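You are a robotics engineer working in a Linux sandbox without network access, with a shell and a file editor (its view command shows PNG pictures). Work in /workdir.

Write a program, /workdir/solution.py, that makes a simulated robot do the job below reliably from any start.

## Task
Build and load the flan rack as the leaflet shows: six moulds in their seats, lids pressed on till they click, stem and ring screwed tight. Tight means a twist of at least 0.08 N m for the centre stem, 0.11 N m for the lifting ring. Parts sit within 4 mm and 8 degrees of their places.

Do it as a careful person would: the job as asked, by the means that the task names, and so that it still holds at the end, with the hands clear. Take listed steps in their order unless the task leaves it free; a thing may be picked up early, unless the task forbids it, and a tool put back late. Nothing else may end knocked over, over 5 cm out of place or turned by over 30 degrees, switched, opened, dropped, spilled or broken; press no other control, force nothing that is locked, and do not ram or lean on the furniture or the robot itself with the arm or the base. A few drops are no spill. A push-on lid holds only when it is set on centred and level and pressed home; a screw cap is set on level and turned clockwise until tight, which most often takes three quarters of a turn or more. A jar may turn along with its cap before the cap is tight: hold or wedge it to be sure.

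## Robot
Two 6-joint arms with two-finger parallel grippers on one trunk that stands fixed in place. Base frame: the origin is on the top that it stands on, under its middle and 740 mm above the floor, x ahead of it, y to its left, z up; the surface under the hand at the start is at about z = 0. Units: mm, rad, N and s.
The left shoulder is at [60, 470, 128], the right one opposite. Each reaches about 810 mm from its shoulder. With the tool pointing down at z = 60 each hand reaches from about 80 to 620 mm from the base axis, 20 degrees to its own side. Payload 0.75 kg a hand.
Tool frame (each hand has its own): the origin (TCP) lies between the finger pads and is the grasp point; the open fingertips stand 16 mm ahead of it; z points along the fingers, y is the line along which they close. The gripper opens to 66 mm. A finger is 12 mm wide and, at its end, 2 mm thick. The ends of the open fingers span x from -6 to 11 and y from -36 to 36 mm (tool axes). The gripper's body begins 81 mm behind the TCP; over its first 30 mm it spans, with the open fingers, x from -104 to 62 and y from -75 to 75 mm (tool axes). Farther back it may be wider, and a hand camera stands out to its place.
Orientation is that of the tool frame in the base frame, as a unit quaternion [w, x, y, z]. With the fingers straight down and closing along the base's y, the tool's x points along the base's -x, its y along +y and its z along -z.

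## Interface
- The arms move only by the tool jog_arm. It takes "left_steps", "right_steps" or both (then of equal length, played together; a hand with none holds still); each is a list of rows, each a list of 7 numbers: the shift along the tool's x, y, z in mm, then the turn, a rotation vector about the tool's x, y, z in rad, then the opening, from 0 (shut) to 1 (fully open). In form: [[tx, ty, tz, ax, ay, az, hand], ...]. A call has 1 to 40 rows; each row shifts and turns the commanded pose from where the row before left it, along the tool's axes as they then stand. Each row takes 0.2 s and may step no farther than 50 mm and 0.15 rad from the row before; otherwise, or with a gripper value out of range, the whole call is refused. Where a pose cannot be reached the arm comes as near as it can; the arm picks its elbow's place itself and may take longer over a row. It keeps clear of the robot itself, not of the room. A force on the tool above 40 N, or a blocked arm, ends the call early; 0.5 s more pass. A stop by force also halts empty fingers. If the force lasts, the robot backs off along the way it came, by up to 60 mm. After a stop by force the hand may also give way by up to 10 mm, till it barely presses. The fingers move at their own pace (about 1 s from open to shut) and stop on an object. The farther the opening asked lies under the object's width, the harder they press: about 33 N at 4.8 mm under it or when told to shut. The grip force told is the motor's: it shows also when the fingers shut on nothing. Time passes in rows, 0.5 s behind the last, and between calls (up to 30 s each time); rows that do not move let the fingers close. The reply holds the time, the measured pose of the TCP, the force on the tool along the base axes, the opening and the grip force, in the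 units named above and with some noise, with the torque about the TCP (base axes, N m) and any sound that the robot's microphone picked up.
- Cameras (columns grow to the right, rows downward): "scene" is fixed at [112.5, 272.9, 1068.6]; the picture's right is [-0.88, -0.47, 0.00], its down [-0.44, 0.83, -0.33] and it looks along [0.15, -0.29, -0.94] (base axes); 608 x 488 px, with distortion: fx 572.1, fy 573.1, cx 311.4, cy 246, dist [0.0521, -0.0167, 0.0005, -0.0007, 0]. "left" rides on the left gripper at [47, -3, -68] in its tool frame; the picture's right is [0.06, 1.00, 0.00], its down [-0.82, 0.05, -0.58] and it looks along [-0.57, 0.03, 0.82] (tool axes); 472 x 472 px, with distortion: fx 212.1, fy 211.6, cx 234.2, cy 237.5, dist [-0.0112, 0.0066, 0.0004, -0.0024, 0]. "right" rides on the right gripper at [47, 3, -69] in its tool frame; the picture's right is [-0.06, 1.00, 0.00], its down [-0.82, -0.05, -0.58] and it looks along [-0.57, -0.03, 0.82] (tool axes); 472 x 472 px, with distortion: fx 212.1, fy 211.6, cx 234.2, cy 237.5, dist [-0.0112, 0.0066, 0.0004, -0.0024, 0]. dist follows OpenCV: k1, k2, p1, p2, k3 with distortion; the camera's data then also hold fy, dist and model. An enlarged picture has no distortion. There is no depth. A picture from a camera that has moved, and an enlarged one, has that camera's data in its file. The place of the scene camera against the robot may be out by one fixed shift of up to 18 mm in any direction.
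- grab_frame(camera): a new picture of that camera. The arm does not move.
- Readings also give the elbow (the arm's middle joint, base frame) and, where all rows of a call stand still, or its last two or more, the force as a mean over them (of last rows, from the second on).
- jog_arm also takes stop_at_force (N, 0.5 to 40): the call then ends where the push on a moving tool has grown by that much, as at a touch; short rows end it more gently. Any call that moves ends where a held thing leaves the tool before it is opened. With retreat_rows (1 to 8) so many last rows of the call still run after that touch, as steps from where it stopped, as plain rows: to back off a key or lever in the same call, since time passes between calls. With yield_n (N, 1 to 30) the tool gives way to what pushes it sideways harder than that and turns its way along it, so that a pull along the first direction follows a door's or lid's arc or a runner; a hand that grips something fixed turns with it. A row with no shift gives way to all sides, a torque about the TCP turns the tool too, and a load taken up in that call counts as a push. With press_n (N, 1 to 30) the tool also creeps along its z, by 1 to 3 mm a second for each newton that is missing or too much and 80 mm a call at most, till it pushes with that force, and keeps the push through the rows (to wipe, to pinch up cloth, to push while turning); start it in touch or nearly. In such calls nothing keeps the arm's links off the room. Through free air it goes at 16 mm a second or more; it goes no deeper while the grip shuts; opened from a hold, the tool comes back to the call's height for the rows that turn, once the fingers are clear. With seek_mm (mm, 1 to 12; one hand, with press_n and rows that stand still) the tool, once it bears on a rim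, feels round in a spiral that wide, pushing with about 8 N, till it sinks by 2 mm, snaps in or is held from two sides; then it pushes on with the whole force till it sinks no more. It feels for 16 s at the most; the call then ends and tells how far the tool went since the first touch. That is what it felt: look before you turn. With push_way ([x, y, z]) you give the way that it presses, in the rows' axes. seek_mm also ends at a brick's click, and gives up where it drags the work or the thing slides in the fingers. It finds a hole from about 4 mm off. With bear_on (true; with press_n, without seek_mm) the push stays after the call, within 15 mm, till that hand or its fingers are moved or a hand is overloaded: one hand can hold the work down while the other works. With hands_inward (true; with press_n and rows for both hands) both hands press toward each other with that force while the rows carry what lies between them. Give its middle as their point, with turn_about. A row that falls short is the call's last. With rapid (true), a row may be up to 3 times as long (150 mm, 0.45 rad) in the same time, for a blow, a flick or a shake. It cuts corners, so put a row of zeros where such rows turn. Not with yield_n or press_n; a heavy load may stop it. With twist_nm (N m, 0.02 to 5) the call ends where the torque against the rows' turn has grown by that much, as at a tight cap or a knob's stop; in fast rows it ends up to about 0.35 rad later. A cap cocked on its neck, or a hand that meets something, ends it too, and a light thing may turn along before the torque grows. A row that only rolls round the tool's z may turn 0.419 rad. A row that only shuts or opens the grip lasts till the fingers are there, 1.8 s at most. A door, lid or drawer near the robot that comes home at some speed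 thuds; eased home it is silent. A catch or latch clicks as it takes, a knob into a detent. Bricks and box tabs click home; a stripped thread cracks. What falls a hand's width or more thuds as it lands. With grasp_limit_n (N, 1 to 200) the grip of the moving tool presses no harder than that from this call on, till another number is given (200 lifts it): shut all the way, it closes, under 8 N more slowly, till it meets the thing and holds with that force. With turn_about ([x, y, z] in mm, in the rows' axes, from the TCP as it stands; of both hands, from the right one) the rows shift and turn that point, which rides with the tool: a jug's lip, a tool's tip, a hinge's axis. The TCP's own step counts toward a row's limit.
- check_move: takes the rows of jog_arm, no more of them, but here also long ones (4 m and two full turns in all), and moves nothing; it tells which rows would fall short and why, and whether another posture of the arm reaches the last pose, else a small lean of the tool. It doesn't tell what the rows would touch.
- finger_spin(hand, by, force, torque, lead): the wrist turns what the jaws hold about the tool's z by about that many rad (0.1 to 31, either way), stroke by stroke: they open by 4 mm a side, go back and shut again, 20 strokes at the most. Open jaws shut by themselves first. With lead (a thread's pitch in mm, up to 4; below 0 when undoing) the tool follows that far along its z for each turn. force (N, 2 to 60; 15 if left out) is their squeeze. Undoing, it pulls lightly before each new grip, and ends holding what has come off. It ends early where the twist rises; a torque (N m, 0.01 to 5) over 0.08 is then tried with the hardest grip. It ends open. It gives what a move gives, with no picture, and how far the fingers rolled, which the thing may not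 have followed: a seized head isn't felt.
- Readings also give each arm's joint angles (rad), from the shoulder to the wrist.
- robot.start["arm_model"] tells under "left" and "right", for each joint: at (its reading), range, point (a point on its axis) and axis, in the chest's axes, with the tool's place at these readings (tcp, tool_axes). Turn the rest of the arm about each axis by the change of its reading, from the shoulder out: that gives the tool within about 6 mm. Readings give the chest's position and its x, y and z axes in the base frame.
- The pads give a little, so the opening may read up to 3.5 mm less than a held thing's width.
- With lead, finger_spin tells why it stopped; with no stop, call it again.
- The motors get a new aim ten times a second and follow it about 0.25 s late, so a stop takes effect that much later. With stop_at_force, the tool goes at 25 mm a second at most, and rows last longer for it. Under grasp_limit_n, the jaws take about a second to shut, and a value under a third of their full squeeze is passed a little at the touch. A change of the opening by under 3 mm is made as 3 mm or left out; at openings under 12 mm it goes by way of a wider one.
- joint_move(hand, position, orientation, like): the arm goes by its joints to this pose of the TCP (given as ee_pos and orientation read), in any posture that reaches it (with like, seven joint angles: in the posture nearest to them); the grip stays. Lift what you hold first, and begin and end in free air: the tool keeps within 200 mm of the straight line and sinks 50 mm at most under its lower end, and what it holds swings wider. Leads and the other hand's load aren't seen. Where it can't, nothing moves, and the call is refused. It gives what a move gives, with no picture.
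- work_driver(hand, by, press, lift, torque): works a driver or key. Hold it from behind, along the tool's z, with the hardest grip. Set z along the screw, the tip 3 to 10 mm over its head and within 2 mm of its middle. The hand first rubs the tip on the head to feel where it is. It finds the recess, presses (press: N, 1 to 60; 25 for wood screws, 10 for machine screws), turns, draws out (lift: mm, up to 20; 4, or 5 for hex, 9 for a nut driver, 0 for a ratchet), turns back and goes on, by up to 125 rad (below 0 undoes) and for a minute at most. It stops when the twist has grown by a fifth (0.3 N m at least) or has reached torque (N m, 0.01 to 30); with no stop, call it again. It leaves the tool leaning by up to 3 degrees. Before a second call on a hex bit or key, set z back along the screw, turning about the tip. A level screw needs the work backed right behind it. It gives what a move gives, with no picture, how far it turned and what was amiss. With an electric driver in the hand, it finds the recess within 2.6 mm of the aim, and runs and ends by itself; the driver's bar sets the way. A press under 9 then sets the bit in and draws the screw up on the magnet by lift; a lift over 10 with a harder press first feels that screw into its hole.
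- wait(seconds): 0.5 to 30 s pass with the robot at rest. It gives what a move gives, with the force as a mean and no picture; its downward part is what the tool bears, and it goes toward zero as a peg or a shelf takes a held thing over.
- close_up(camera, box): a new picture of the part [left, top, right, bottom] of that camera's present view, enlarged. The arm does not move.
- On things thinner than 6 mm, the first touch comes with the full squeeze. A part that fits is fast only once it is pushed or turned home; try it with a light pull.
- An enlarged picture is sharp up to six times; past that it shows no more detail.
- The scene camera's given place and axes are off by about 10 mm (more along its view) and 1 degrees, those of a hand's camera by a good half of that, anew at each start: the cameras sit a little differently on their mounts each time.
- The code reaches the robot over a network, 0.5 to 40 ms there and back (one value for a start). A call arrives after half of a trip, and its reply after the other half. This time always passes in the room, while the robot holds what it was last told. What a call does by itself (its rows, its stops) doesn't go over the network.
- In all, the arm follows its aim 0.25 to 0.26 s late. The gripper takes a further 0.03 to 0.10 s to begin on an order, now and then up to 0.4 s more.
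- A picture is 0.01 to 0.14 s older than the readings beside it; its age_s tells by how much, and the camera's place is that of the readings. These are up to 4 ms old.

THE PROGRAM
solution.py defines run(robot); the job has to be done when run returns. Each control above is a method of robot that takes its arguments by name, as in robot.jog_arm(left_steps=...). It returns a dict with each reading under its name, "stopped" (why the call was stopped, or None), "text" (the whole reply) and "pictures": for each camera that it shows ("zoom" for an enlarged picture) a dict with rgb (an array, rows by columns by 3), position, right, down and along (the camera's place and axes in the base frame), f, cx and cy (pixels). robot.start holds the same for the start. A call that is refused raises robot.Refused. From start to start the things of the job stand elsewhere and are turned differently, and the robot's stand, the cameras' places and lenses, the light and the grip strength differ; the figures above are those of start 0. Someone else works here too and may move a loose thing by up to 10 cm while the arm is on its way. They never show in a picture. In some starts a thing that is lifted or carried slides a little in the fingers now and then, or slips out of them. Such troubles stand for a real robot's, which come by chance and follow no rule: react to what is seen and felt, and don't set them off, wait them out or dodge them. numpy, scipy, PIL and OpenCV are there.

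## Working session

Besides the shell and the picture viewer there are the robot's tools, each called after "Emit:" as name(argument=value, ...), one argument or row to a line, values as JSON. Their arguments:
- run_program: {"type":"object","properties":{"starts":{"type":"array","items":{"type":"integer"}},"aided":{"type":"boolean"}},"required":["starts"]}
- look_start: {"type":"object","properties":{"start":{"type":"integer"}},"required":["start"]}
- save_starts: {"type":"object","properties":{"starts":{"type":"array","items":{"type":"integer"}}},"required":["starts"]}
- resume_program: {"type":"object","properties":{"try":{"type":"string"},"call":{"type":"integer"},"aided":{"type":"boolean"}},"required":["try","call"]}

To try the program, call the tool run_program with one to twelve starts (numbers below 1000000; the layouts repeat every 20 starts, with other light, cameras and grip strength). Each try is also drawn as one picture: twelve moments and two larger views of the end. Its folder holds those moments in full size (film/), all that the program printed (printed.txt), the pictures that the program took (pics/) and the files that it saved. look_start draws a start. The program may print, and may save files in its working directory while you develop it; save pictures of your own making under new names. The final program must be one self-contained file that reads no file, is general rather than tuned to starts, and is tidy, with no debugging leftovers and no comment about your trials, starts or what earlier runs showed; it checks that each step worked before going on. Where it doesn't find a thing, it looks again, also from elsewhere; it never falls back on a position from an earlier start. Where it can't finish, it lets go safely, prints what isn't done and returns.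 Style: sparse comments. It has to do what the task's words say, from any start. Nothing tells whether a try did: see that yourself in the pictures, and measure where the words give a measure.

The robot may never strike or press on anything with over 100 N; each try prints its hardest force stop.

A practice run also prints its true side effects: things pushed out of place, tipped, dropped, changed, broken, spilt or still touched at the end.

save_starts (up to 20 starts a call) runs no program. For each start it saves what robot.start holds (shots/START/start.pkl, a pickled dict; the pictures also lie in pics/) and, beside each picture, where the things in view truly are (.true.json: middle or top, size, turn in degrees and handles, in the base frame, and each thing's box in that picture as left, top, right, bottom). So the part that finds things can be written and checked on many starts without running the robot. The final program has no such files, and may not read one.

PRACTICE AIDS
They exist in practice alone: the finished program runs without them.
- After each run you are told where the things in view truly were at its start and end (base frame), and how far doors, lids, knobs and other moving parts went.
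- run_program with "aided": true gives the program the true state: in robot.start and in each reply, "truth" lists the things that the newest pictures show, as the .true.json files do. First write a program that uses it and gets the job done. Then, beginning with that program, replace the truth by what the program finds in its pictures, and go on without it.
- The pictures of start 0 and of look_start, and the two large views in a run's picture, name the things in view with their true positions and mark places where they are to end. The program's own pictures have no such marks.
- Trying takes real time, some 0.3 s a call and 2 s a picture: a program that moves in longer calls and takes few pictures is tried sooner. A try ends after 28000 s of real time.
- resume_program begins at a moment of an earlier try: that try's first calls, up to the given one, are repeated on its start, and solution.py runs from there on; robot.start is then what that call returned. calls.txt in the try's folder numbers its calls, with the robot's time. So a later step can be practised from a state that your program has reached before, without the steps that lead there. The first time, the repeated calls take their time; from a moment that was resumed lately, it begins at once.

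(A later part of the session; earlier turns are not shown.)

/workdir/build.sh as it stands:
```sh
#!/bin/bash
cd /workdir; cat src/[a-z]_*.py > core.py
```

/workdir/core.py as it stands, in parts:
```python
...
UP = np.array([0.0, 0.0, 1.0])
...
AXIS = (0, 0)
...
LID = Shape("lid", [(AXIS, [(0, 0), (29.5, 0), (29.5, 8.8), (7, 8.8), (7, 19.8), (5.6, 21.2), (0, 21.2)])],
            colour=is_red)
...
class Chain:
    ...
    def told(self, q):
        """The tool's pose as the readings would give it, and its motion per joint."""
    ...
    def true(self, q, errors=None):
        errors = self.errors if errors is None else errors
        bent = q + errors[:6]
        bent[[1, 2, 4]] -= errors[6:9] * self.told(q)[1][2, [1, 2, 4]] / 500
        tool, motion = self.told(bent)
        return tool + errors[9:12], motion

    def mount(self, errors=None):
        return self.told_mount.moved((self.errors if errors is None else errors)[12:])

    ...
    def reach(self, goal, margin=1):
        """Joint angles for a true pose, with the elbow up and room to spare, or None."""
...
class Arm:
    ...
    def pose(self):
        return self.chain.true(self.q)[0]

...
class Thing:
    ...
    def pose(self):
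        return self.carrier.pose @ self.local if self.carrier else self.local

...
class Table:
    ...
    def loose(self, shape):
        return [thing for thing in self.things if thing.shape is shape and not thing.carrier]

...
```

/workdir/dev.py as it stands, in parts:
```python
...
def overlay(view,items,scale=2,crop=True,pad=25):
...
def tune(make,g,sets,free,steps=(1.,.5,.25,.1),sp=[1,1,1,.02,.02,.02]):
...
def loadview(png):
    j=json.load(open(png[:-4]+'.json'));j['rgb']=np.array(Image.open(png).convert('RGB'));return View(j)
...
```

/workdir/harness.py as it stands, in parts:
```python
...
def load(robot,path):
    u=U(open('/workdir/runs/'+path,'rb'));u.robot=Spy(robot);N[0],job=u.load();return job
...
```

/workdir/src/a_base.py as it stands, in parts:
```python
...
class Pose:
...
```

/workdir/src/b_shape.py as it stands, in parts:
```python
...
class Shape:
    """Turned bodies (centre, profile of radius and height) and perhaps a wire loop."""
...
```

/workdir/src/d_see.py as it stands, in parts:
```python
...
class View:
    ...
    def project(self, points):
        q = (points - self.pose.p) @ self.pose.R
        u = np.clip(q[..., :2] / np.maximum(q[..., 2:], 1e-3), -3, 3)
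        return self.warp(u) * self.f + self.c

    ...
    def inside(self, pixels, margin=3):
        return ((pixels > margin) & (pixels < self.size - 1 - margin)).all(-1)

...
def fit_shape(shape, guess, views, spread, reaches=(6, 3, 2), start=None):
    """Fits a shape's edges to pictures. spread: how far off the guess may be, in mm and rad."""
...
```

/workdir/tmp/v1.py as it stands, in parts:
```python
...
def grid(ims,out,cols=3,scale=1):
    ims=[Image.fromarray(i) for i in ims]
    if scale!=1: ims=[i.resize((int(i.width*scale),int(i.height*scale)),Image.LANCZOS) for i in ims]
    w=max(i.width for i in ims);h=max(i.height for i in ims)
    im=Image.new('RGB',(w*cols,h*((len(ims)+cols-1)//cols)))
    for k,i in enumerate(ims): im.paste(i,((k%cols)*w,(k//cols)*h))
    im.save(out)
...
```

```bash
cd /workdir; cat src/h_*.py src/i_*.py src/j_*.py
```

```text
# ---------------------------------------------------------------- the table

class Thing:
    """A part, placed relative to what carries it: the table (None), another thing or an arm."""

    def __init__(self, shape, pose):
        self.shape, self.carrier, self.local = shape, None, pose

    @property
    def pose(self):
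        return self.carrier.pose @ self.local if self.carrier else self.local

    @pose.setter
    def pose(self, pose):
        self.local = self.carrier.pose.inv @ pose if self.carrier else pose

    @property
    def cloud(self):
        return self.pose(self.shape.cloud)

    def hand_to(self, carrier):
        pose = self.pose
        self.carrier = carrier
        self.pose = pose


def block(xs, ys, zs):
    return np.array(list(itertools.product(xs, ys, zs)), float)


def solid(points):
    hull = ConvexHull(points)
    return points[hull.vertices], np.unique(hull.equations.round(2), axis=0)


def post(x, y, radius, height):
    return [radius * heading(a) + [x, y, z] for a in np.linspace(0, TURN, 16) for z in np.arange(height, 0, -15)]


HAND = [solid(block((-24, 32), (-75, 75), (-110, -76))), solid(block((-40, 32), (-30, 30), (-240, -87))),
        solid(block((20, 63), (-12, 12), (-96, -70))),
        solid(np.array([(x, y, z) for x, z in ((-113, -99), (-98, -96), (-38, -116), (-38, -137), (-85, -142),
                                                 (-117, -120)) for y in (-25, 25)], float))]
FIXTURES = np.array(post(0, 0, 25, 400) + post(0, 0, 55, 40) + post(60, 470, 115, 25) + post(60, -470, 115, 25)
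                    + post(60, 470, 75, 150) + post(60, -470, 75, 150))
TRAY_TOP = 8.0


class Table:
    """What stands where, and how a hand gets about without touching it."""

    def __init__(self):
        self.things = []
        self.fixtures = FIXTURES

    def fence(self):
        """Keeps the hands off the leaflet and the bin, which stand just behind the parts."""
        back = max(thing.cloud[:, 0].max() for thing in self.things if thing.pose.p[1] > -230) + 14
        leaflet = [(back + 0.33 * z, y, z) for z in range(0, 300, 15) for y in range(-235, 236, 15)]
        bin_wall = [(back + x, y, z) for x, z in ((0, 35), (0, 65), (30, 75)) for y in range(250, 600, 15)]
        self.fixtures = np.vstack([FIXTURES, leaflet, bin_wall])

    def loose(self, shape):
        return [thing for thing in self.things if thing.shape is shape and not thing.carrier]

    def gauge(self, arm, opening=None, ignore=(), floor=TRAY_TOP, load=True):
        """A function that tells how much room the hand and its load would have at a pose."""
        cloud = np.vstack([self.fixtures] + [thing.cloud for thing in self.things
                                             if thing is not arm.held and thing not in ignore])
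        solids = HAND + [solid(side) for side in Fingers(arm.opening if opening is None else opening).sides]
        if arm.held and load:
            solids = solids + [solid(arm.held.local(arm.held.shape.cloud))]
        corners = np.vstack([points for points, _ in solids])
        boxes = [(points.min(0) - 30, points.max(0) + 30, faces) for points, faces in solids]

        def room(pose):
            local = pose.inv(cloud[np.abs(cloud - pose.p).max(1) < 260])
            gap = min(30, pose(corners)[:, 2].min() - floor)
            for low, high, faces in boxes:
                near = local[((local > low) & (local < high)).all(1)]
                if len(near):
                    gap = min(gap, (near @ faces[:, :3].T + faces[:, 3]).max(1).min())
            return gap

        return room

    def travel(self, arm, goal):
        """Goes to a pose by the lowest and straightest way that has room."""
        room, start = self.gauge(arm), arm.pose
        ends = [(start.p, room(start)), (goal.p, room(goal))]
        aside = np.cross(UP, heading(bearing(goal.p - start.p)))
        low = max(start.p[2], goal.p[2])
        routes = [[goal]]
        for height, detour in sorted(itertools.product((0, 25, 50, 80, 110, 150), (0, -70, 70, -140, 140)),
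                                     key=lambda option: option[0] + abs(option[1])):
            route = [pose + (low + height - pose.p[2]) * UP for pose in (start, goal)]
            if detour:
                half = rot(rotvec(goal.R @ start.R.T) / 2) @ start.R
                route.insert(1, Pose((route[0].p + route[1].p) / 2 + detour * aside, half))
            route = [pose for pose in route if min(norm(pose.p - start.p), norm(pose.p - goal.p)) > 1]
            routes.append([within_reach(arm, pose) for pose in route] + [goal])
        best, spare = None, -12
        for route in routes:
            way = arm.plan(route)
            if way is None:
                continue
            least = 0
            for a, b in zip([arm.q] + way, way):
                for pose in (arm.chain.true(q)[0] for q in np.linspace(a, b, 4)[1:]):
                    need = min(18, *(gap - 1.5 + 0.25 * norm(pose.p - p) for p, gap in ends))
                    least = min(least, room(pose) - need)
                if least <= spare:
                    break
            if least > spare:
                best, spare = way, least
            if spare == 0:
                break
        arm.move(best)

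    def shade(self, view, *but):
        """The same view, knowing what the other things hide."""
        view = copy.copy(view)
        view.blockers = view.blockers + [(thing.shape, thing.pose) for thing in self.things if thing not in but and any(
            thing.cloud[:, 2].max() > other.pose.p[2] + 6 and apart(thing.pose.p, other.pose.p) < 150 for other in but)]
        return view


def within_reach(arm, pose):
    """The pose, leaned away from the shoulder as far as it takes to reach it."""
    axis = np.cross(heading(bearing(pose.p - arm.chain.shoulder)), UP)
    for lean in np.arange(0, 45, 4) * DEG:
        leaned = Pose(pose.p, rot(axis * lean) @ pose.R)
        if arm.chain.reach(leaned) is not None:
            return leaned
    return pose


def effort(arm, *poses):
    """A cost for working at these poses: turning the wrist far, or a stretched or twisted arm."""
    angles = [arm.chain.reach(pose) for pose in poses]
    if any(q is None for q in angles):
        return np.inf
    q = angles[0]
    return 1.2 * abs(q[5] - arm.q[5]) + 12 * max(abs(q[5]) - 2.4, 0) + 20 * max(0.7 - q[2], 0) + 2 * abs(q[3])


# ---------------------------------------------------------------- picking and placing

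PAD = np.array([2.5, 0, 10])  # where the fingers bear on a part
# For each part: the height at which the pads take it, its width there, and the opening to come with.
GRIPS = {BASE: (23.5, 5.6, 24), UPPER: (15.5, 22, 42), MOULD: (34, 52, 66), LID: (15.5, 14, 36),
         PILLAR: (57, 14, 36), STEM: (59, 13.4, 34), SLEEVE: (24, 18.4, 38), RING: (8, 22, 44)}
YAWS = np.arange(0, 360, 15) * DEG


class Worker(Table):
    def refit(self, thing, views, spread, least=0.25, reaches=(10, 5, 3, 2)):
        """Updates a standing thing from pictures; False if it isn't there."""
        pose = thing.pose
        views = [self.shade(view, thing) for view in views]
        fit = fit_shape(thing.shape, pose, views, doubt(pose, Pose(thing.shape.middle(pose)), spread), reaches)
        if fit.score > least and fit.count > 25:
            thing.pose = fit.pose
        return fit.score > least and fit.count > 25

    def refit_held(self, arm, view):
        """Updates how the held part sits in the fingers; False if it has gone."""
        thing, fits = arm.held, []
        view = self.shade(view, thing)
        for spread, reaches in (([1, 0.3, 1, 0.01, 0.025, 0.02], (6, 3, 2)), ([4, 0.5, 5, 0.02, 0.15, 0.05], (24, 12, 6, 3, 2))):
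            spread = doubt(thing.pose, arm.pose @ Pose(PAD), spread)
            fits.append(fit_shape(thing.shape, thing.pose, [view], spread, reaches))
        fit = fits[1] if fits[1].score > fits[0].score + 0.04 else fits[0]
        if fit.score > 0.2:
            thing.pose = fit.pose
        return fit.score > 0.2

    def holds(self, arm):
        return abs(arm.opening - GRIPS[arm.held.shape][1] + 1.5) < 4

    def grasp_pose(self, thing, yaw, lean, pad=PAD):
        R = pointing(0, lean)
        return thing.pose @ level(UP * GRIPS[thing.shape][0], yaw) @ Pose(-R @ pad, R)

    def pick(self, arm, thing, leans=(0, 10, 20, 30), pad=PAD, yaws=YAWS):
        """Takes a thing, after a close look at it, and lifts it a little."""
        opening = GRIPS[thing.shape][2]
        room = self.gauge(arm, opening, ignore=[thing], floor=-30)

        def cost(option):
            pose = self.grasp_pose(thing, *option, pad)
            gap = min(room(pose), room(pose + 20 * UP), room(pose + 45 * UP))
            return effort(arm, pose, pose + 45 * UP) + 30 * abs(option[1]) + 0.1 * (18 - min(gap, 18)) ** 2

        option = min(itertools.product(yaws, np.array(leans) * DEG), key=cost)
        arm.grip = opening
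        self.travel(arm, self.grasp_pose(thing, *option, pad) + 45 * UP)
        tip = 0.02 if thing.shape in (PILLAR, STEM, BASE) else 0.08
        for height, slack in ((22, 5), (0, 2)):
            if not self.refit(thing, [arm.look(thing.cloud)], [slack, slack, 2, tip, tip, 0.05], reaches=(4 * slack, 8, 4, 2)):
                raise Trouble(f"the {thing.shape.name} is not where it was")
            goal = self.grasp_pose(thing, *option, pad)
            arm.lower(goal + height * UP, rise=22, swerve=3)
        for _ in range(3):
            miss = goal.inv(arm.pose(pad)) - pad
            if (np.abs(miss) < [1.2, 1.5, 2]).all():
                break
            arm.lower(goal, swerve=3)
        arm.relax()
        arm.set_grip(0)
        arm.held = thing
        thing.hand_to(arm)
        if not self.holds(arm):
            raise Trouble(f"the fingers missed the {thing.shape.name}")
        # The fingers centre the part and square it to their faces.
        centre = thing.local(UP * GRIPS[thing.shape][0]) * [1, 0, 1]
        R = swing(thing.local.axis, unit(thing.local.axis * [1, 0, 1])) @ thing.local.R
        thing.local = Pose(centre - R[:, 2] * GRIPS[thing.shape][0], R)
        arm.shift(38 * UP, speed=8)
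        self.check_held(arm)

    def check_held(self, arm, view=None):
        if not self.holds(arm) or not self.refit_held(arm, view or arm.look(arm.held.cloud)):
            raise Trouble(f"the {arm.held.shape.name} left the fingers")

    def release(self, arm, carrier):
        thing = arm.held
        arm.relax()
        thing.hand_to(carrier)
        arm.held = None
        arm.set_grip(GRIPS[thing.shape][2])


# ---------------------------------------------------------------- the job

CALIBRATION_VIEWS = ((0, -10, 0, 270), (-70, -10, 15, 230), (-70, -10, -15, 260), (0, 15, 0, 220), (0, -10, 20, 240),
                     (70, -10, 15, 260), (70, -10, -15, 230), (0, -25, 0, 220), (0, -10, -20, 240), (0, 0, 0, 190))
# Places of the tool (x, y, lean) from which each arm's side of the table is searched.
SURVEY = {"left": ((240, 170, 0), (380, 210, 8), (380, 420, 8), (230, 400, 0)),
          "right": ((110, -190, 0), (250, -170, 0), (350, -130, 22), (370, -360, 22), (240, -390, 0))}
STOCK = {"left": {MOULD: 6, PILLAR: 3}, "right": {UPPER: 1, LID: 6, STEM: 1, SLEEVE: 1, RING: 1}}


class Job(Worker):
    def __init__(self, robot):
        super().__init__()
        self.robot = robot
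        self.left, self.right = Arm(robot, "left"), Arm(robot, "right")
        self.base = None

    def other(self, arm):
        return self.right if arm is self.left else self.left

    def park(self, arm):
        spot = Pose([240, np.sign(arm.chain.shoulder[1]) * 340, 215], pointing(0))
        if norm(arm.pose.p - spot.p) > 30:
            self.travel(arm, spot)

    def use(self, arm):
        self.park(self.other(arm))
        return arm

    def sight_base(self, arm):
        for x, y in ((240, 90), (330, 60), (220, -30), (150, 60), (330, 190)):
            arm.go(within_reach(arm, Pose([x, y * np.sign(arm.chain.shoulder[1]), 230], pointing(0))))
            fit = find_racks(arm.look()).get(BASE)
            if fit:
                return fit.pose.p * [1, 1, 0]
        raise Trouble("the footed rack is not to be seen")

    def calibrate(self, arm):
        """Looks at the footed rack from all sides to learn how far the arm's readings are off."""
        centre = self.base.pose.p if self.base else self.sight_base(arm)
        for _ in range(4):
            arm.chain.errors[:] = 0
            out, sightings, views = bearing(centre - arm.chain.shoulder), [], []
            for yaw, lean, side, distance in CALIBRATION_VIEWS:
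                for tilt in np.arange(0, 55, 5) * DEG:
                    turn = Pose(centre, rot(np.cross(heading(out), UP) * tilt) @ rot(heading(out) * side * DEG))
                    goal = turn @ arm.viewpoint(0 * UP, out + yaw * DEG, lean * DEG, distance)
                    goal.p[2] = max(goal.p[2], 190)
                    if arm.chain.reach(goal) is not None:
                        arm.go(goal)
                        views.append(arm.look())
                        fit = find_racks(views[-1]).get(BASE)
                        if fit:
                            sightings.append((arm.q, views[-1].pose.inv @ fit.pose))
                        break
            if len(sightings) >= 8:
                for view in views:
                    view.pose, view.blockers = arm.chain.told_mount, []
                fingers = fit_shape(Fingers(arm.opening), Pose(), views[::2], [5, 5, 5, 0.01, 0.01, 0.015], (24, 12, 6, 3, 2))
                fingers = arm.chain.told_mount.inv @ fingers.pose
                rack, fitting = arm.chain.calibrate(sightings, fingers)
                if self.base and apart(rack.p, self.base.pose.p) < 35:
                    rack, fitting = arm.chain.calibrate(sightings, fingers, self.base.pose)
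                if fitting.sum() >= 8 and fitting[-2:].any():
                    self.base = Thing(BASE, rack)
                    self.things = [self.base]
                    return
            centre = self.sight_base(arm)
        raise Trouble(f"the {arm.side} arm's camera and readings don't agree")

    def survey(self, arm):
        """Finds all loose parts on this arm's side anew."""
        arm.grip, views = FULL_OPENING, []
        for x, y, lean in SURVEY[arm.side]:
            self.travel(arm, within_reach(arm, Pose([x, y, 215], pointing(0, lean * DEG))))
            views += [arm.zoom(box) for box in ((0, 0, 256, 256), (215, 0, 471, 256))]
        centre = (300, np.sign(arm.chain.shoulder[1]) * 290)
        for shape, count in STOCK[arm.side].items():
            self.things = [thing for thing in self.things if thing.shape is not shape or thing.carrier]
            count -= sum(thing.shape is shape for thing in self.things)
            if count:
                self.things += [Thing(shape, fit.pose) for fit in detect(shape, views, centre, (280, 260), count)]

    def prepare(self):
        for arm in (self.left, self.right):
            self.calibrate(self.use(arm))
            self.survey(arm)
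            if arm is self.left:
                found = self.things[1:]
        self.things += found
        self.fence()

    def centre_base(self):
        """Carries the footed rack to where both arms reach all over it."""
        base = self.base
        arm = self.use(min((self.left, self.right), key=lambda arm: apart(arm.chain.shoulder, base.pose.p)))
        cloud = np.vstack([thing.cloud for thing in self.things if thing is not base])

        def cost(spot):
            gap = norm(cloud[:, :2] - spot[:2], axis=1).min() - BASE.radius
            return apart(spot, (215, 0)) + abs(spot[1]) + 4 * max(45 - gap, 0)

        spot = min((np.array([x, y, 0.0]) for x in range(175, 270, 10) for y in range(-40, 41, 10)), key=cost)
        self.pick(arm, base, leans=(0, 10, 20))
        goal = level(spot, base.pose.yaw - wrap(base.pose.yaw - np.pi / 3, TURN / 3)) @ base.local.inv
        self.travel(arm, goal + 32 * UP)
        arm.lower(goal + 6 * UP, rise=25)
        arm.lower(goal + -2 * UP, learn=False)
        self.release(arm, None)
        arm.shift(60 * UP, speed=15)
        self.refit(base, [arm.look()], [3, 3, 2, 0.01, 0.01, 0.05])
```

View /workdir/start0/pics/000_scene.png

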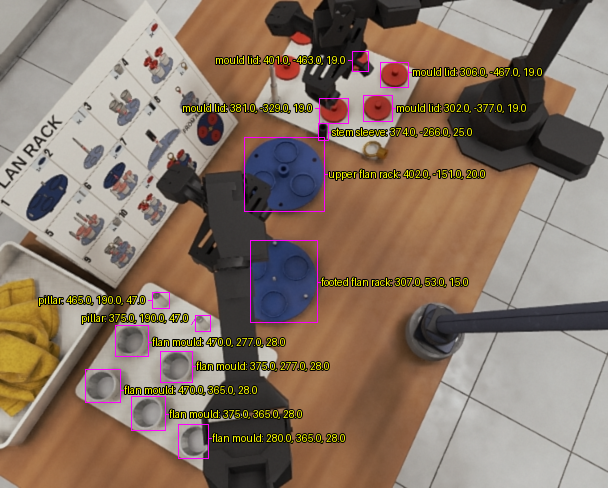

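```bash
cd /workdir; ./build.sh; cat dev.py viz.py; cat tmp/s1.py; ls tmp | head -80
```

```text
import sys; sys.path.insert(0,'/workdir')
import pickle, json, glob
from core import *
from viz import grid
np.set_printoptions(precision=2,suppress=True,linewidth=200)
def overlay(view,items,scale=2,crop=True,pad=25):
    im=cv2.resize(view.rgb.astype(np.uint8),None,fx=scale,fy=scale,interpolation=cv2.INTER_CUBIC);allp=[]
    for sh,pose in items:
        px=outline(sh,pose,view,4)[1];allp.append(px)
        for q in px: cv2.circle(im,tuple(int(round(v)) for v in (q*scale+(scale-1)/2)),1,(0,255,0),-1)
    if crop and len(np.vstack(allp)):
        a=np.vstack(allp);lo=np.maximum(a.min(0)-pad,0)*scale;hi=(a.max(0)+pad)*scale
        im=im[int(lo[1]):int(hi[1]),int(lo[0]):int(hi[0])]
    return im
def tune(make,g,sets,free,steps=(1.,.5,.25,.1),sp=[1,1,1,.02,.02,.02]):
    g=dict(g)
    def ev(g,keep=False):
        sh=make(g);tot=0
        for s in sets:
            f=fit_shape(sh,s[1],s[0],sp,(2,2));tot+=f.score
            if keep:s[1]=f.pose
        return tot/len(sets)
    for st in steps:
        for k in free:
            c=[(ev({**g,k:g[k]+d*st}),d) for d in(-2,-1,0,1,2)]
            g[k]=round(g[k]+max(c)[1]*st,2);sc=ev(g,True)
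        print(round(sc,3),g)
    return g
def multistart(sh,guess,views,sp=4,n=40,reaches=(12,6,3,2)):
    r=np.random.default_rng(0)
    fs=[fit_shape(sh,guess.moved(np.r_[r.normal(0,sp,3),r.normal(0,.02,3)]),views,[6,6,6,.05,.05,.05],reaches) for k in range(n)]
    return max(fs,key=lambda f:f.score*f.count**.5)
def readq(ch,read,side,view=None):
    q=np.array(read[side+'_joint angles'])[JOINTS]
    return ch.refine(view.told@ch.told_mount.inv if view else reported_pose(read,side),q)
def trueview(C,sn,p):
    v=View(p);ch=C[sn,p['cam']];v.tool=ch.true(readq(ch,p['read'],p['cam'],v))[0];v.pose=v.tool@ch.mount();return v
def rectify(v,origin,ex,ez,xr,zr,s=5,step=10):
    X,Z=np.meshgrid(np.arange(xr[0],xr[1],1/s),np.arange(zr[1],zr[0],-1/s))
    im=sample(v.rgb,v.project(origin+X[...,None]*ex+Z[...,None]*ez));im=(255*(im/255)**.6).astype(np.uint8)
    for x in range(-200,200,step):
        for z in range(-200,200,step):
            if xr[0]<=x<xr[1] and zr[0]<z<=zr[1]: cv2.circle(im,(int((x-xr[0])*s),int((zr[1]-z)*s)),2 if x==0 or z==0 else 1,(255,0,0) if x==0 or z==0 else (0,255,0),-1)
    return im
from PIL import Image
def loadview(png):
    j=json.load(open(png[:-4]+'.json'));j['rgb']=np.array(Image.open(png).convert('RGB'));return View(j)
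def truth(sn):
    T=[]
    for f in glob.glob(f'shots/{sn%20}/pics/*.true.json'):
        for t in json.load(open(f))['things']:
            if all(norm(np.subtract(t['centre'],u['centre']))>3 for u in T):T.append(t)
    return T
def survey(f):
    S=pickle.load(open(f'runs/{f}/survey.pkl','rb'));V={'left':[],'right':[]}
    for h,v in S['views']: v.rgb=v.rgb.astype(np.float32);v.field=None;V[h].append(v)
    T=truth(int(f.split('start')[1]));off=S['rack'].p-[t for t in T if t['name'].startswith('footed')][0]['centre'];off[2]=0
    for t in T:t['p']=t['centre']+off
    return S,V,T
SURV=['007_start0','007_start1','008_start10','008_start18','008_start7','008_start5']
import sys; sys.path.insert(0,'/workdir')
import pickle,numpy as np
from PIL import Image
def grid(ims,out,cols=3,scale=1):
    ims=[Image.fromarray(i) for i in ims]
    if scale!=1: ims=[i.resize((int(i.width*scale),int(i.height*scale)),Image.LANCZOS) for i in ims]
    w=max(i.width for i in ims);h=max(i.height for i in ims)
    im=Image.new('RGB',(w*cols,h*((len(ims)+cols-1)//cols)))
    for k,i in enumerate(ims): im.paste(i,((k%cols)*w,(k//cols)*h))
    im.save(out)
if __name__=='__main__':
    P=pickle.load(open('runs/004_start2/log.pkl','rb'))['pics']
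    L=[p for p in P if p['cam']=='left']
    grid([L[i]['rgb'] for i in (0,20,-4,-3,-2,-1)],'tmp/m1.png')
from dev import *
import time
for f in SURV:
    S,V,T=survey(f)
    for h in STOCK:
      for sh,n in STOCK[h].items():
        Z=[v for i,v in enumerate(V[h]) if i%3]
        t=time.time();H=detect(sh,Z,(300,290 if h=='left' else -290),(280,260),n+2);t=time.time()-t;s=''
        for F in H:
            d=min([apart(sh.middle(F.pose),u['p']) for u in T if sh.name.split()[0] in u['name']]+[999])
            s+=f' {F.score:.2f}{"*" if d<9 else ""}({F.pose.p[2]:.0f},{F.pose.tilt/DEG:.0f})'
        print(f[4:],sh.name,f'{t:.1f}s',s)
a1.py
a2.py
a3.py
a4.py
c1.py
c2.py
c3.py
c4.py
chains.pkl
d1.py
d2.py
d3.py
f1.py
f2.py
fits.pkl
fits2.pkl
fits3.pkl
g1.py
g2.py
g3.py
lidsets.pkl
m1.png
m2.png
m3.png
mouldsets.pkl
pillarsets.pkl
r1.py
r2.py
racksets.pkl
racksets2.pkl
s1.py
s2.py
s3.py
sc0.png
sc12.png
sc16.png
sc4.png
sc8.png
sleevesets.pkl
stemsets.pkl
survey_prog.py
uppersets.pkl
v1.py
v2.py
v3.py
```

Emit:
run_program(
  starts=[0,5],
)

```text
start 0: the program ran to its end; ended at 120 s after 90 calls; force stops 0; side effects: none; picture: runs/012_start0/film.png
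truly, at the start (base frame, mm): footed flan rack middle [307.0, 53.0, 15.0], turned 88.0 degrees; pillar middle [285.0, 190.0, 47.0], turned -90.0 degrees; pillar middle [375.0, 190.0, 47.0], turned -90.0 degrees; pillar middle [465.0, 190.0, 47.0], turned -90.0 degrees; upper flan rack middle [402.0, -151.0, 20.0], turned -96.0 degrees; flan mould middle [280.0, 365.0, 28.0], turned -90.0 degrees; flan mould middle [264.0, 267.0, 28.0], turned 45.0 degrees; flan mould middle [375.0, 365.0, 28.0], turned -90.0 degrees; flan mould middle [375.0, 277.0, 28.0], turned -90.0 degrees; flan mould middle [470.0, 365.0, 28.0], turned -90.0 degrees; flan mould middle [470.0, 277.0, 28.0], turned -90.0 degrees; stem sleeve middle [374.0, -266.0, 25.0], turned -169.0 degrees; mould lid middle [302.0, -377.0, 19.0], turned -87.0 degrees; mould lid middle [306.0, -467.0, 19.0], turned -87.0 degrees; mould lid middle [381.0, -329.0, 19.0], turned 86.0 degrees; mould lid middle [401.0, -463.0, 19.0], turned -87.0 degrees
truly, at the end (base frame, mm): footed flan rack middle [211.0, 0.0, 15.0], turned 88.0 degrees; pillar middle [285.0, 190.0, 47.0], turned -90.0 degrees; pillar middle [375.0, 190.0, 47.0], turned -90.0 degrees; pillar middle [465.0, 190.0, 47.0], turned -90.0 degrees; upper flan rack middle [402.0, -151.0, 20.0], turned -96.0 degrees; flan mould middle [280.0, 365.0, 28.0], turned -90.0 degrees; flan mould middle [264.0, 267.0, 28.0], turned 45.0 degrees; flan mould middle [375.0, 365.0, 28.0], turned -90.0 degrees; flan mould middle [375.0, 277.0, 28.0], turned -90.0 degrees; flan mould middle [470.0, 365.0, 28.0], turned -90.0 degrees; flan mould middle [470.0, 277.0, 28.0], turned -90.0 degrees; stem sleeve middle [374.0, -266.0, 25.0], turned -169.0 degrees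; mould lid middle [302.0, -377.0, 19.0], turned -87.0 degrees; mould lid middle [306.0, -467.0, 19.0], turned -87.0 degrees; mould lid middle [381.0, -329.0, 19.0], turned 86.0 degrees; mould lid middle [401.0, -463.0, 19.0], turned -87.0 degrees

start 5: the program ran to its end; ended at 121 s after 90 calls; force stops 0; side effects: none; picture: runs/012_start5/film.png
truly, at the start (base frame, mm): footed flan rack middle [225.0, 83.0, 15.0], turned -177.0 degrees; pillar middle [230.0, 277.0, 47.0], turned -92.0 degrees; pillar middle [320.0, 275.0, 47.0], turned -92.0 degrees; pillar middle [410.0, 272.0, 47.0], turned -92.0 degrees; upper flan rack middle [415.0, 7.0, 20.0], turned -93.0 degrees; flan mould middle [230.0, 452.0, 28.0], turned -92.0 degrees; flan mould middle [227.0, 364.0, 28.0], turned -92.0 degrees; flan mould middle [325.0, 450.0, 28.0], turned -92.0 degrees; flan mould middle [322.0, 362.0, 28.0], turned -92.0 degrees; flan mould middle [420.0, 447.0, 28.0], turned -92.0 degrees; flan mould middle [417.0, 359.0, 28.0], turned -92.0 degrees; stem sleeve middle [299.0, -191.0, 25.0], turned -117.0 degrees; mould lid middle [230.0, -278.0, 19.0], turned -86.0 degrees; mould lid middle [235.0, -368.0, 19.0], turned -86.0 degrees; mould lid middle [324.0, -272.0, 19.0], turned -86.0 degrees; mould lid middle [401.0, -360.0, 19.0], turned -87.0 degrees
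truly, at the end (base frame, mm): footed flan rack middle [206.0, -5.0, 15.0], turned -151.0 degrees; pillar middle [230.0, 277.0, 47.0], turned -92.0 degrees; pillar middle [320.0, 275.0, 47.0], turned -92.0 degrees; pillar middle [410.0, 272.0, 47.0], turned -92.0 degrees; upper flan rack middle [415.0, 7.0, 20.0], turned -93.0 degrees; flan mould middle [230.0, 452.0, 28.0], turned -92.0 degrees; flan mould middle [227.0, 364.0, 28.0], turned -92.0 degrees; flan mould middle [325.0, 450.0, 28.0], turned -92.0 degrees; flan mould middle [322.0, 362.0, 28.0], turned -92.0 degrees; flan mould middle [420.0, 447.0, 28.0], turned -92.0 degrees; flan mould middle [417.0, 359.0, 28.0], turned -92.0 degrees; stem sleeve middle [299.0, -191.0, 25.0], turned -117.0 degrees; mould lid middle [230.0, -278.0, 19.0], turned -86.0 degrees; mould lid middle [235.0, -368.0, 19.0], turned -86.0 degrees; mould lid middle [324.0, -272.0, 19.0], turned -86.0 degrees; mould lid middle [401.0, -360.0, 19.0], turned -87.0 degrees
```

```bash
cd /workdir; cat runs/012_start0/log.txt; cat runs/012_start5/log.txt; ls runs/012_start0 runs/012_start0/ov; tail -3 runs/012_start0/calls.txt | cut -c1-300
```

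```text
   1 travel right [ 240.0 -340.0  215.0] t180.0 y0 miss [0.4 3.7 1.7] room 30 t=2
  23 calib [309.2  58.0   0.0] 10 10 [-0.0 -0.0  0.1 -2.6  1.1 -2.4 -0.0  0.2 -0.1 -0.1 -0.1 -0.4  3.3 -2.8  1.3 -1.0 -0.4  0.2]
  24 travel left [240.0 170.0 215.0] t180.0 y0 miss [-0.5 -2.3 -1.3] room 30 t=36
  27 travel left [380.0 210.0 215.0] t172.0 y0 miss [-4.4  0.3  0.0] room 30 t=38
  30 travel left [380.0 420.0 215.0] t172.0 y0 miss [ 0.5 -2.3 -1.4] room 30 t=41
  33 travel left [230.0 400.0 215.0] t180.0 y0 miss [ 1.9  2.6 -0.2] room 30 t=43
  35 survey left 
      mould [262.8 272.0   7.2] t0.5 y0 
      mould [371.9 372.2   8.3] t0.6 y0 
      mould [466.4 373.8   8.3] t0.3 y-0 
      mould [469.1 285.3   7.8] t1.5 y-0 
      mould [277.8 370.6   7.4] t1.1 y-0 
      mould [372.4 283.2   6.9] t1.7 y-0 
      pillar [284.9 195.0   7.1] t0.2 y0 
      pillar [376.2 196.5   6.0] t0.7 y-0 
      pillar [464.4 198.2   9.5] t0.1 y0
  36 travel left [240.0 340.0 215.0] t180.0 y0 miss [-2.9  2.8 -3.3] room 30 t=48
  56 calib [307.1  55.2   0.0] 10 10 [ 0.0  0.1 -0.0  1.0 -0.6 -2.5 -0.2 -0.1 -0.0  0.0 -0.1 -1.0 -2.9  3.8  1.7  0.1  0.4  0.4]
  56 calib [309.2  58.0   0.0] 10 10 [-0.1  0.1 -0.0  1.0 -0.6 -2.5 -0.2 -0.1 -0.0  1.1  3.2 -0.9 -2.9  3.8  1.7  0.1  0.4  0.4]
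  57 travel right [ 110.0 -190.0  215.0] t180.0 y0 miss [ 3.2  1.2 -2.2] room 30 t=79
  60 travel right [ 250.0 -170.0  215.0] t180.0 y0 miss [-2.6 -2.0 -2.0] room 30 t=81
  63 travel right [ 350.0 -130.0  215.0] t158.0 y0 miss [-4.0 -2.3 -3.8] room 30 t=83
  66 travel right [ 370.0 -360.0  215.0] t158.0 y0 miss [-0.4  2.6 -2.2] room 30 t=85
  69 travel right [ 240.0 -390.0  215.0] t180.0 y0 miss [ 0.7  1.4 -0.9] room 30 t=87
  71 survey right 
      upper rack [ 404.4 -145.9    8.3] t0.3 y115 
      lid [ 307.3 -372.3    0.9] t1.9 y-0 
      lid [ 406.1 -456.7    8.3] t2.5 y0 
      lid [ 523.7 -365.3    4.6] t2.9 y-0 
      lid [ 313.6 -464.4   -0.6] t3.4 y-0 
      lid [ 536.9 -460.8    6.0] t3.0 y0 
      lid [ 384.5 -323.5    4.1] t1.4 y0 
      stem [ 501.8 -279.9    8.0] t1.1 y-0 
      sleeve [ 377.1 -259.3    9.9] t0.2 y-0 
      ring [ 242.3 -277.7   20.4] t101.2 y90
  72 CHECKPOINT prepared t=94
  73 travel right [ 240.0 -340.0  215.0] t180.0 y0 miss [-3.4 -2.2 -3.4] room 30 t=96
  74 travel left [311.6  57.3  78.5] t180.0 y0 miss [4.2 3.4 0.5] room 30 t=100
  75 refit footed rack True 0.55/666 [309.1  58.2   1.0] t0.1 y59 moved [-0.1  0.2  1.0] [-0.1 -0.0 -0.1]
  76 lower left [311.5  57.6  56.5] miss [ 6.0 -0.2  5.4] [-0.4 -0.7  0.3]
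  77 refit footed rack True 0.55/632 [309.1  58.2   0.9] t0.1 y59 moved [-0.0  0.1 -0.1] [-0.0  0.1  0.0]
  78 lower left [311.5  57.6  34.4] miss [ 0.6 -0.1  0.2] [-0.1 -0.0  0.1]
  82 held footed rack True ['0.56/514', '0.56/514'] pad [ 3.0  0.1 10.1] axis [1.1 0.1] moved [-0.1  0.1 -0.2] open 5.2
  83 travel left [218.0  -1.0  65.5] t178.9 y-25 miss [  1.3   6.7 -11.0] room 20 t=111
  84 lower left [218.0  -1.0  39.5] miss [-1.3  3.7 -4.6] [1.0 0.2 0.1]
  85 lower left [218.0  -1.0  31.5] miss [-1.1  3.3  3.4] [ 0.9  0.2 -0.2]
  89 refit footed rack True 0.53/662 [213.8   3.5   2.1] t0.1 y59 moved [ 0.1 -0.4  0.6] [-0.9 -0.1 -0.6]
  90 CHECKPOINT centred t=120
   1 travel right [ 240.0 -340.0  215.0] t180.0 y0 miss [-0.3  0.5  0.9] room 30 t=2
  23 calib [234.0  88.6   0.0] 10 10 [ 0.0  0.3 -0.1 -3.1 -1.0 -0.8  0.0 -0.0 -0.1 -0.1  0.0  0.3 -6.5 -1.5  3.3 -0.4  0.2  0.2]
  24 travel left [240.0 170.0 215.0] t180.0 y0 miss [-1.3 -3.2 -1.1] room 30 t=37
  27 travel left [380.0 210.0 215.0] t172.0 y0 miss [-3.9 -0.0 -1.0] room 30 t=39
  30 travel left [380.0 420.0 215.0] t172.0 y0 miss [ 1.7 -3.1 -2.2] room 30 t=42
  33 travel left [230.0 400.0 215.0] t180.0 y0 miss [2.5 1.7 0.6] room 30 t=44
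  35 survey left 
      mould [233.9 459.1   8.5] t0.7 y0 
      mould [327.3 368.9   8.5] t0.3 y-0 
      mould [328.6 457.1   8.2] t0.2 y-0 
      mould [232.4 370.6   8.9] t0.3 y0 
      mould [423.3 455.4   8.7] t0.3 y-0 
      mould [422.6 367.7   8.1] t0.5 y-0 
      pillar [415.9 280.4   7.7] t0.4 y-0 
      pillar [236.0 283.0   8.3] t0.6 y0 
      pillar [326.1 283.1   1.6] t1.1 y0
  36 travel left [240.0 340.0 215.0] t180.0 y0 miss [-2.2  2.9 -2.9] room 30 t=48
  56 calib [221.3  82.6   0.0] 10 10 [ 0.0 -0.3  0.1  0.1  0.7  1.6  0.0 -0.1 -0.1  0.0 -0.0 -2.4 -1.4  6.0  4.9  0.3 -0.3  0.1]
  56 calib [234.0  88.6   0.0] 10 10 [ 0.5 -0.3  0.1  0.1  0.7  1.6  0.0 -0.1 -0.0 17.7  4.6 -2.4 -1.4  6.0  4.9  0.3 -0.3  0.1]
  57 travel right [ 110.0 -190.0  215.0] t180.0 y0 miss [ 1.1  2.3 -3.3] room 30 t=81
  60 travel right [ 250.0 -170.0  215.0] t180.0 y0 miss [-3.1 -2.6 -3.3] room 30 t=83
  63 travel right [ 350.0 -130.0  215.0] t158.0 y0 miss [-5.1 -0.4 -1.9] room 30 t=85
  66 travel right [ 370.0 -360.0  215.0] t158.0 y0 miss [-0.8  3.9 -3.1] room 30 t=88
  69 travel right [ 240.0 -390.0  215.0] t180.0 y0 miss [-0.1  1.9 -1.0] room 30 t=90
  71 survey right 
      upper rack [425.1  13.5   7.4] t0.1 y-3 
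      lid [ 249.7 -362.7    3.2] t5.8 y-0 
      lid [ 242.8 -272.7    3.9] t3.5 y-0 
      lid [ 415.3 -352.6    7.4] t5.1 y-0 
      lid [ 447.6 -245.1    4.2] t4.0 y-0 
      lid [ 337.0 -265.7    7.2] t4.7 y-0 
      lid [ 500.1 -366.0    4.0] t3.3 y0 
      stem [ 435.2 -176.4    6.6] t0.2 y-0 
      sleeve [ 310.8 -185.4    9.8] t0.7 y-0 
      ring [ 186.6 -181.5   20.9] t102.6 y104
  72 CHECKPOINT prepared t=95
  73 travel right [ 240.0 -340.0  215.0] t180.0 y0 miss [-2.5 -3.6 -4.4] room 30 t=97
  74 travel left [236.2  87.5  78.5] t180.0 y0 miss [ 0.3  3.3 -1.1] room 30 t=100
  75 refit footed rack True 0.55/611 [234.0  88.9   1.2] t0.1 y34 moved [0.1 0.3 1.2] [0.1 0.1 0.1]
  76 lower left [236.3  87.7  56.7] miss [ 1.9 -2.4  3.2] [-0.2 -0.5 -0.3]
  77 refit footed rack True 0.56/596 [233.9  88.7   0.9] t0.2 y34 moved [-0.2 -0.1 -0.3] [0.0 0.1 0.0]
  78 lower left [236.2  87.6  34.4] miss [-0.3  0.4  0.0] [-0.1 -0.3  0.1]
  82 held footed rack True ['0.55/469', '0.55/469'] pad [ 3.4  0.1 10.0] axis [1.1 0.1] moved [-0.9  0.1  0.2] open 5.2
  83 travel left [218.6  -0.2  65.5] t178.9 y-11 miss [  0.3   7.8 -13.6] room 18 t=112
  84 lower left [218.6  -0.2  39.5] miss [ 1.6  0.1 -5.0] [0.6 0.4 0.0]
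  85 lower left [218.6  -0.2  31.5] miss [1.5 0.3 3.0] [-0.2  0.2  0.1]
  89 refit footed rack True 0.51/623 [216.7   0.4   1.2] t0.3 y60 moved [0.3 0.1 0.1] [-0.1  0.1 -0.1]
  90 CHECKPOINT centred t=121
runs/012_start0:
calls.txt
ck_centred.pkl
ck_prepared.pkl
film
film.png
log.txt
ov
pics
printed.txt
solution.py

runs/012_start0/ov:
0075_fit_footed.jpg
0077_fit_footed.jpg
0082_held_footed.jpg
0089_fit_footed.jpg
88 119.2 s jog_arm
89 119.3 s grab_frame
90 120.0 s jog_arm
```

```bash
cd /workdir; ls runs/012_start0/pics | tail -30; cat >> dev.py <<'E'
class _U(pickle.Unpickler):
    def persistent_load(s,k):
        import core
        return None if k=='robot' else getattr(core,k)
def loadjob(path): return _U(open('/workdir/runs/'+path,'rb')).load()[1]
def runview(job,png,side=None):
    v=loadview(png);j=json.load(open(png[:-4]+'.json'))
    for arm in ([getattr(job,side)] if side else (job.left,job.right)):
        ch=copy.copy(arm.chain);ch.errors=np.zeros(18);q=ch.reach(v.told@ch.told_mount.inv,margin=-.2)
        if q is not None:
            v.tool=arm.chain.true(q)[0];v.pose=v.tool@arm.chain.mount();return v
def pics(run,a,b=None):
    return [f for f in sorted(glob.glob(f'runs/{run}/pics/*.png')) if a<=int(f.split('/')[-1].split('_')[0])<=(b or a)]
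E
cat runs/012_start0/pics/$(ls runs/012_start0/pics | grep json | tail -8 | head -1)
```

```text
067_right.json
067_right.png
070_zoom.json
070_zoom.png
071_zoom.json
071_zoom.png
073_zoom.json
073_zoom.png
074_zoom.json
074_zoom.png
076_zoom.json
076_zoom.png
077_zoom.json
077_zoom.png
080_zoom.json
080_zoom.png
081_zoom.json
081_zoom.png
083_zoom.json
083_zoom.png
084_zoom.json
084_zoom.png
090_zoom.json
090_zoom.png
092_zoom.json
092_zoom.png
098_zoom.json
098_zoom.png
106_left.json
106_left.png
{"position": [299.6, -358.6, 259.1], "right": [0.0887, 0.9958, 0.0247], "down": [0.5483, -0.0695, 0.8334], "along": [0.8316, -0.0604, -0.5521], "f": 388.2, "cx": 428.7, "cy": 437.9, "age_s": 0.094}
```

```bash
cd /workdir; cat > tmp/l1.py <<'E'
from dev import *
sets=[];ims=[]
for r in ('012_start0','012_start5'):
    job=loadjob(r+'/ck_prepared.pkl');V=[runview(job,f,'right') for f in pics(r,70,84)];print(len(V))
    for t in job.loose(LID):
        g=Pose([*t.pose.p[:2],8]);vs=[v for v in V if v.inside(v.project(g.p+10*UP),40)]
        f=fit_shape(LID,g,vs,[4,4,.01,.001,.001,.001],(10,6,3,2));print(f.pose.p,f.score,len(vs));sets.append([vs,f.pose])
        if len(ims)<8:
            for v in vs[:2]:ims.append(overlay(v,[(LID,f.pose)],3))
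grid(ims[:8],'tmp/m1.png',4)
def make(g): return Shape('lid',[(AXIS,[(0,0),(g['r'],0),(g['r'],g['h']),(g['k'],g['h']),(g['k'],g['t']-1.4),(g['k']-1.4,g['t']),(0,g['t'])])],colour=is_red)
tune(make,dict(r=29.5,h=8.8,k=7,t=21.2),sets[:9],['r','h','k','t'],(.5,.3,.15),[2,2,.3,.003,.003,.003])
E
python3 -m tmp.l1
```

```text
10
[ 305.47 -372.26    8.  ] 0.31597190907081857 2
[ 406.49 -458.15    8.  ] 0.36159082335480336 1
[ 522.22 -364.99    8.  ] 0.3170623324518807 2
[ 310.97 -462.16    8.  ] 0.4157267484883002 1
[ 536.59 -460.58    8.  ] 0.3686940363911069 2
[ 384.1  -323.88    8.  ] 0.30957899222482566 2
9
[ 249.74 -362.45    8.  ] 0.3674525244164483 1
[ 243.33 -273.09    8.  ] 0.38027442986629706 1
[ 414.35 -352.45    8.  ] 0.330119152137751 2
[ 445.93 -245.14    8.  ] 0.3421751398438375 2
[ 337.97 -266.14    8.  ] 0.35118798649034677 2
[ 498.45 -366.26    8.  ] 0.29155059827539825 2
0.47 {'r': 28.5, 'h': 8.8, 'k': 6.5, 't': 21.2}
0.503 {'r': 28.8, 'h': 8.2, 'k': 6.8, 't': 21.5}
0.514 {'r': 28.8, 'h': 7.9, 'k': 6.8, 't': 21.2}
```

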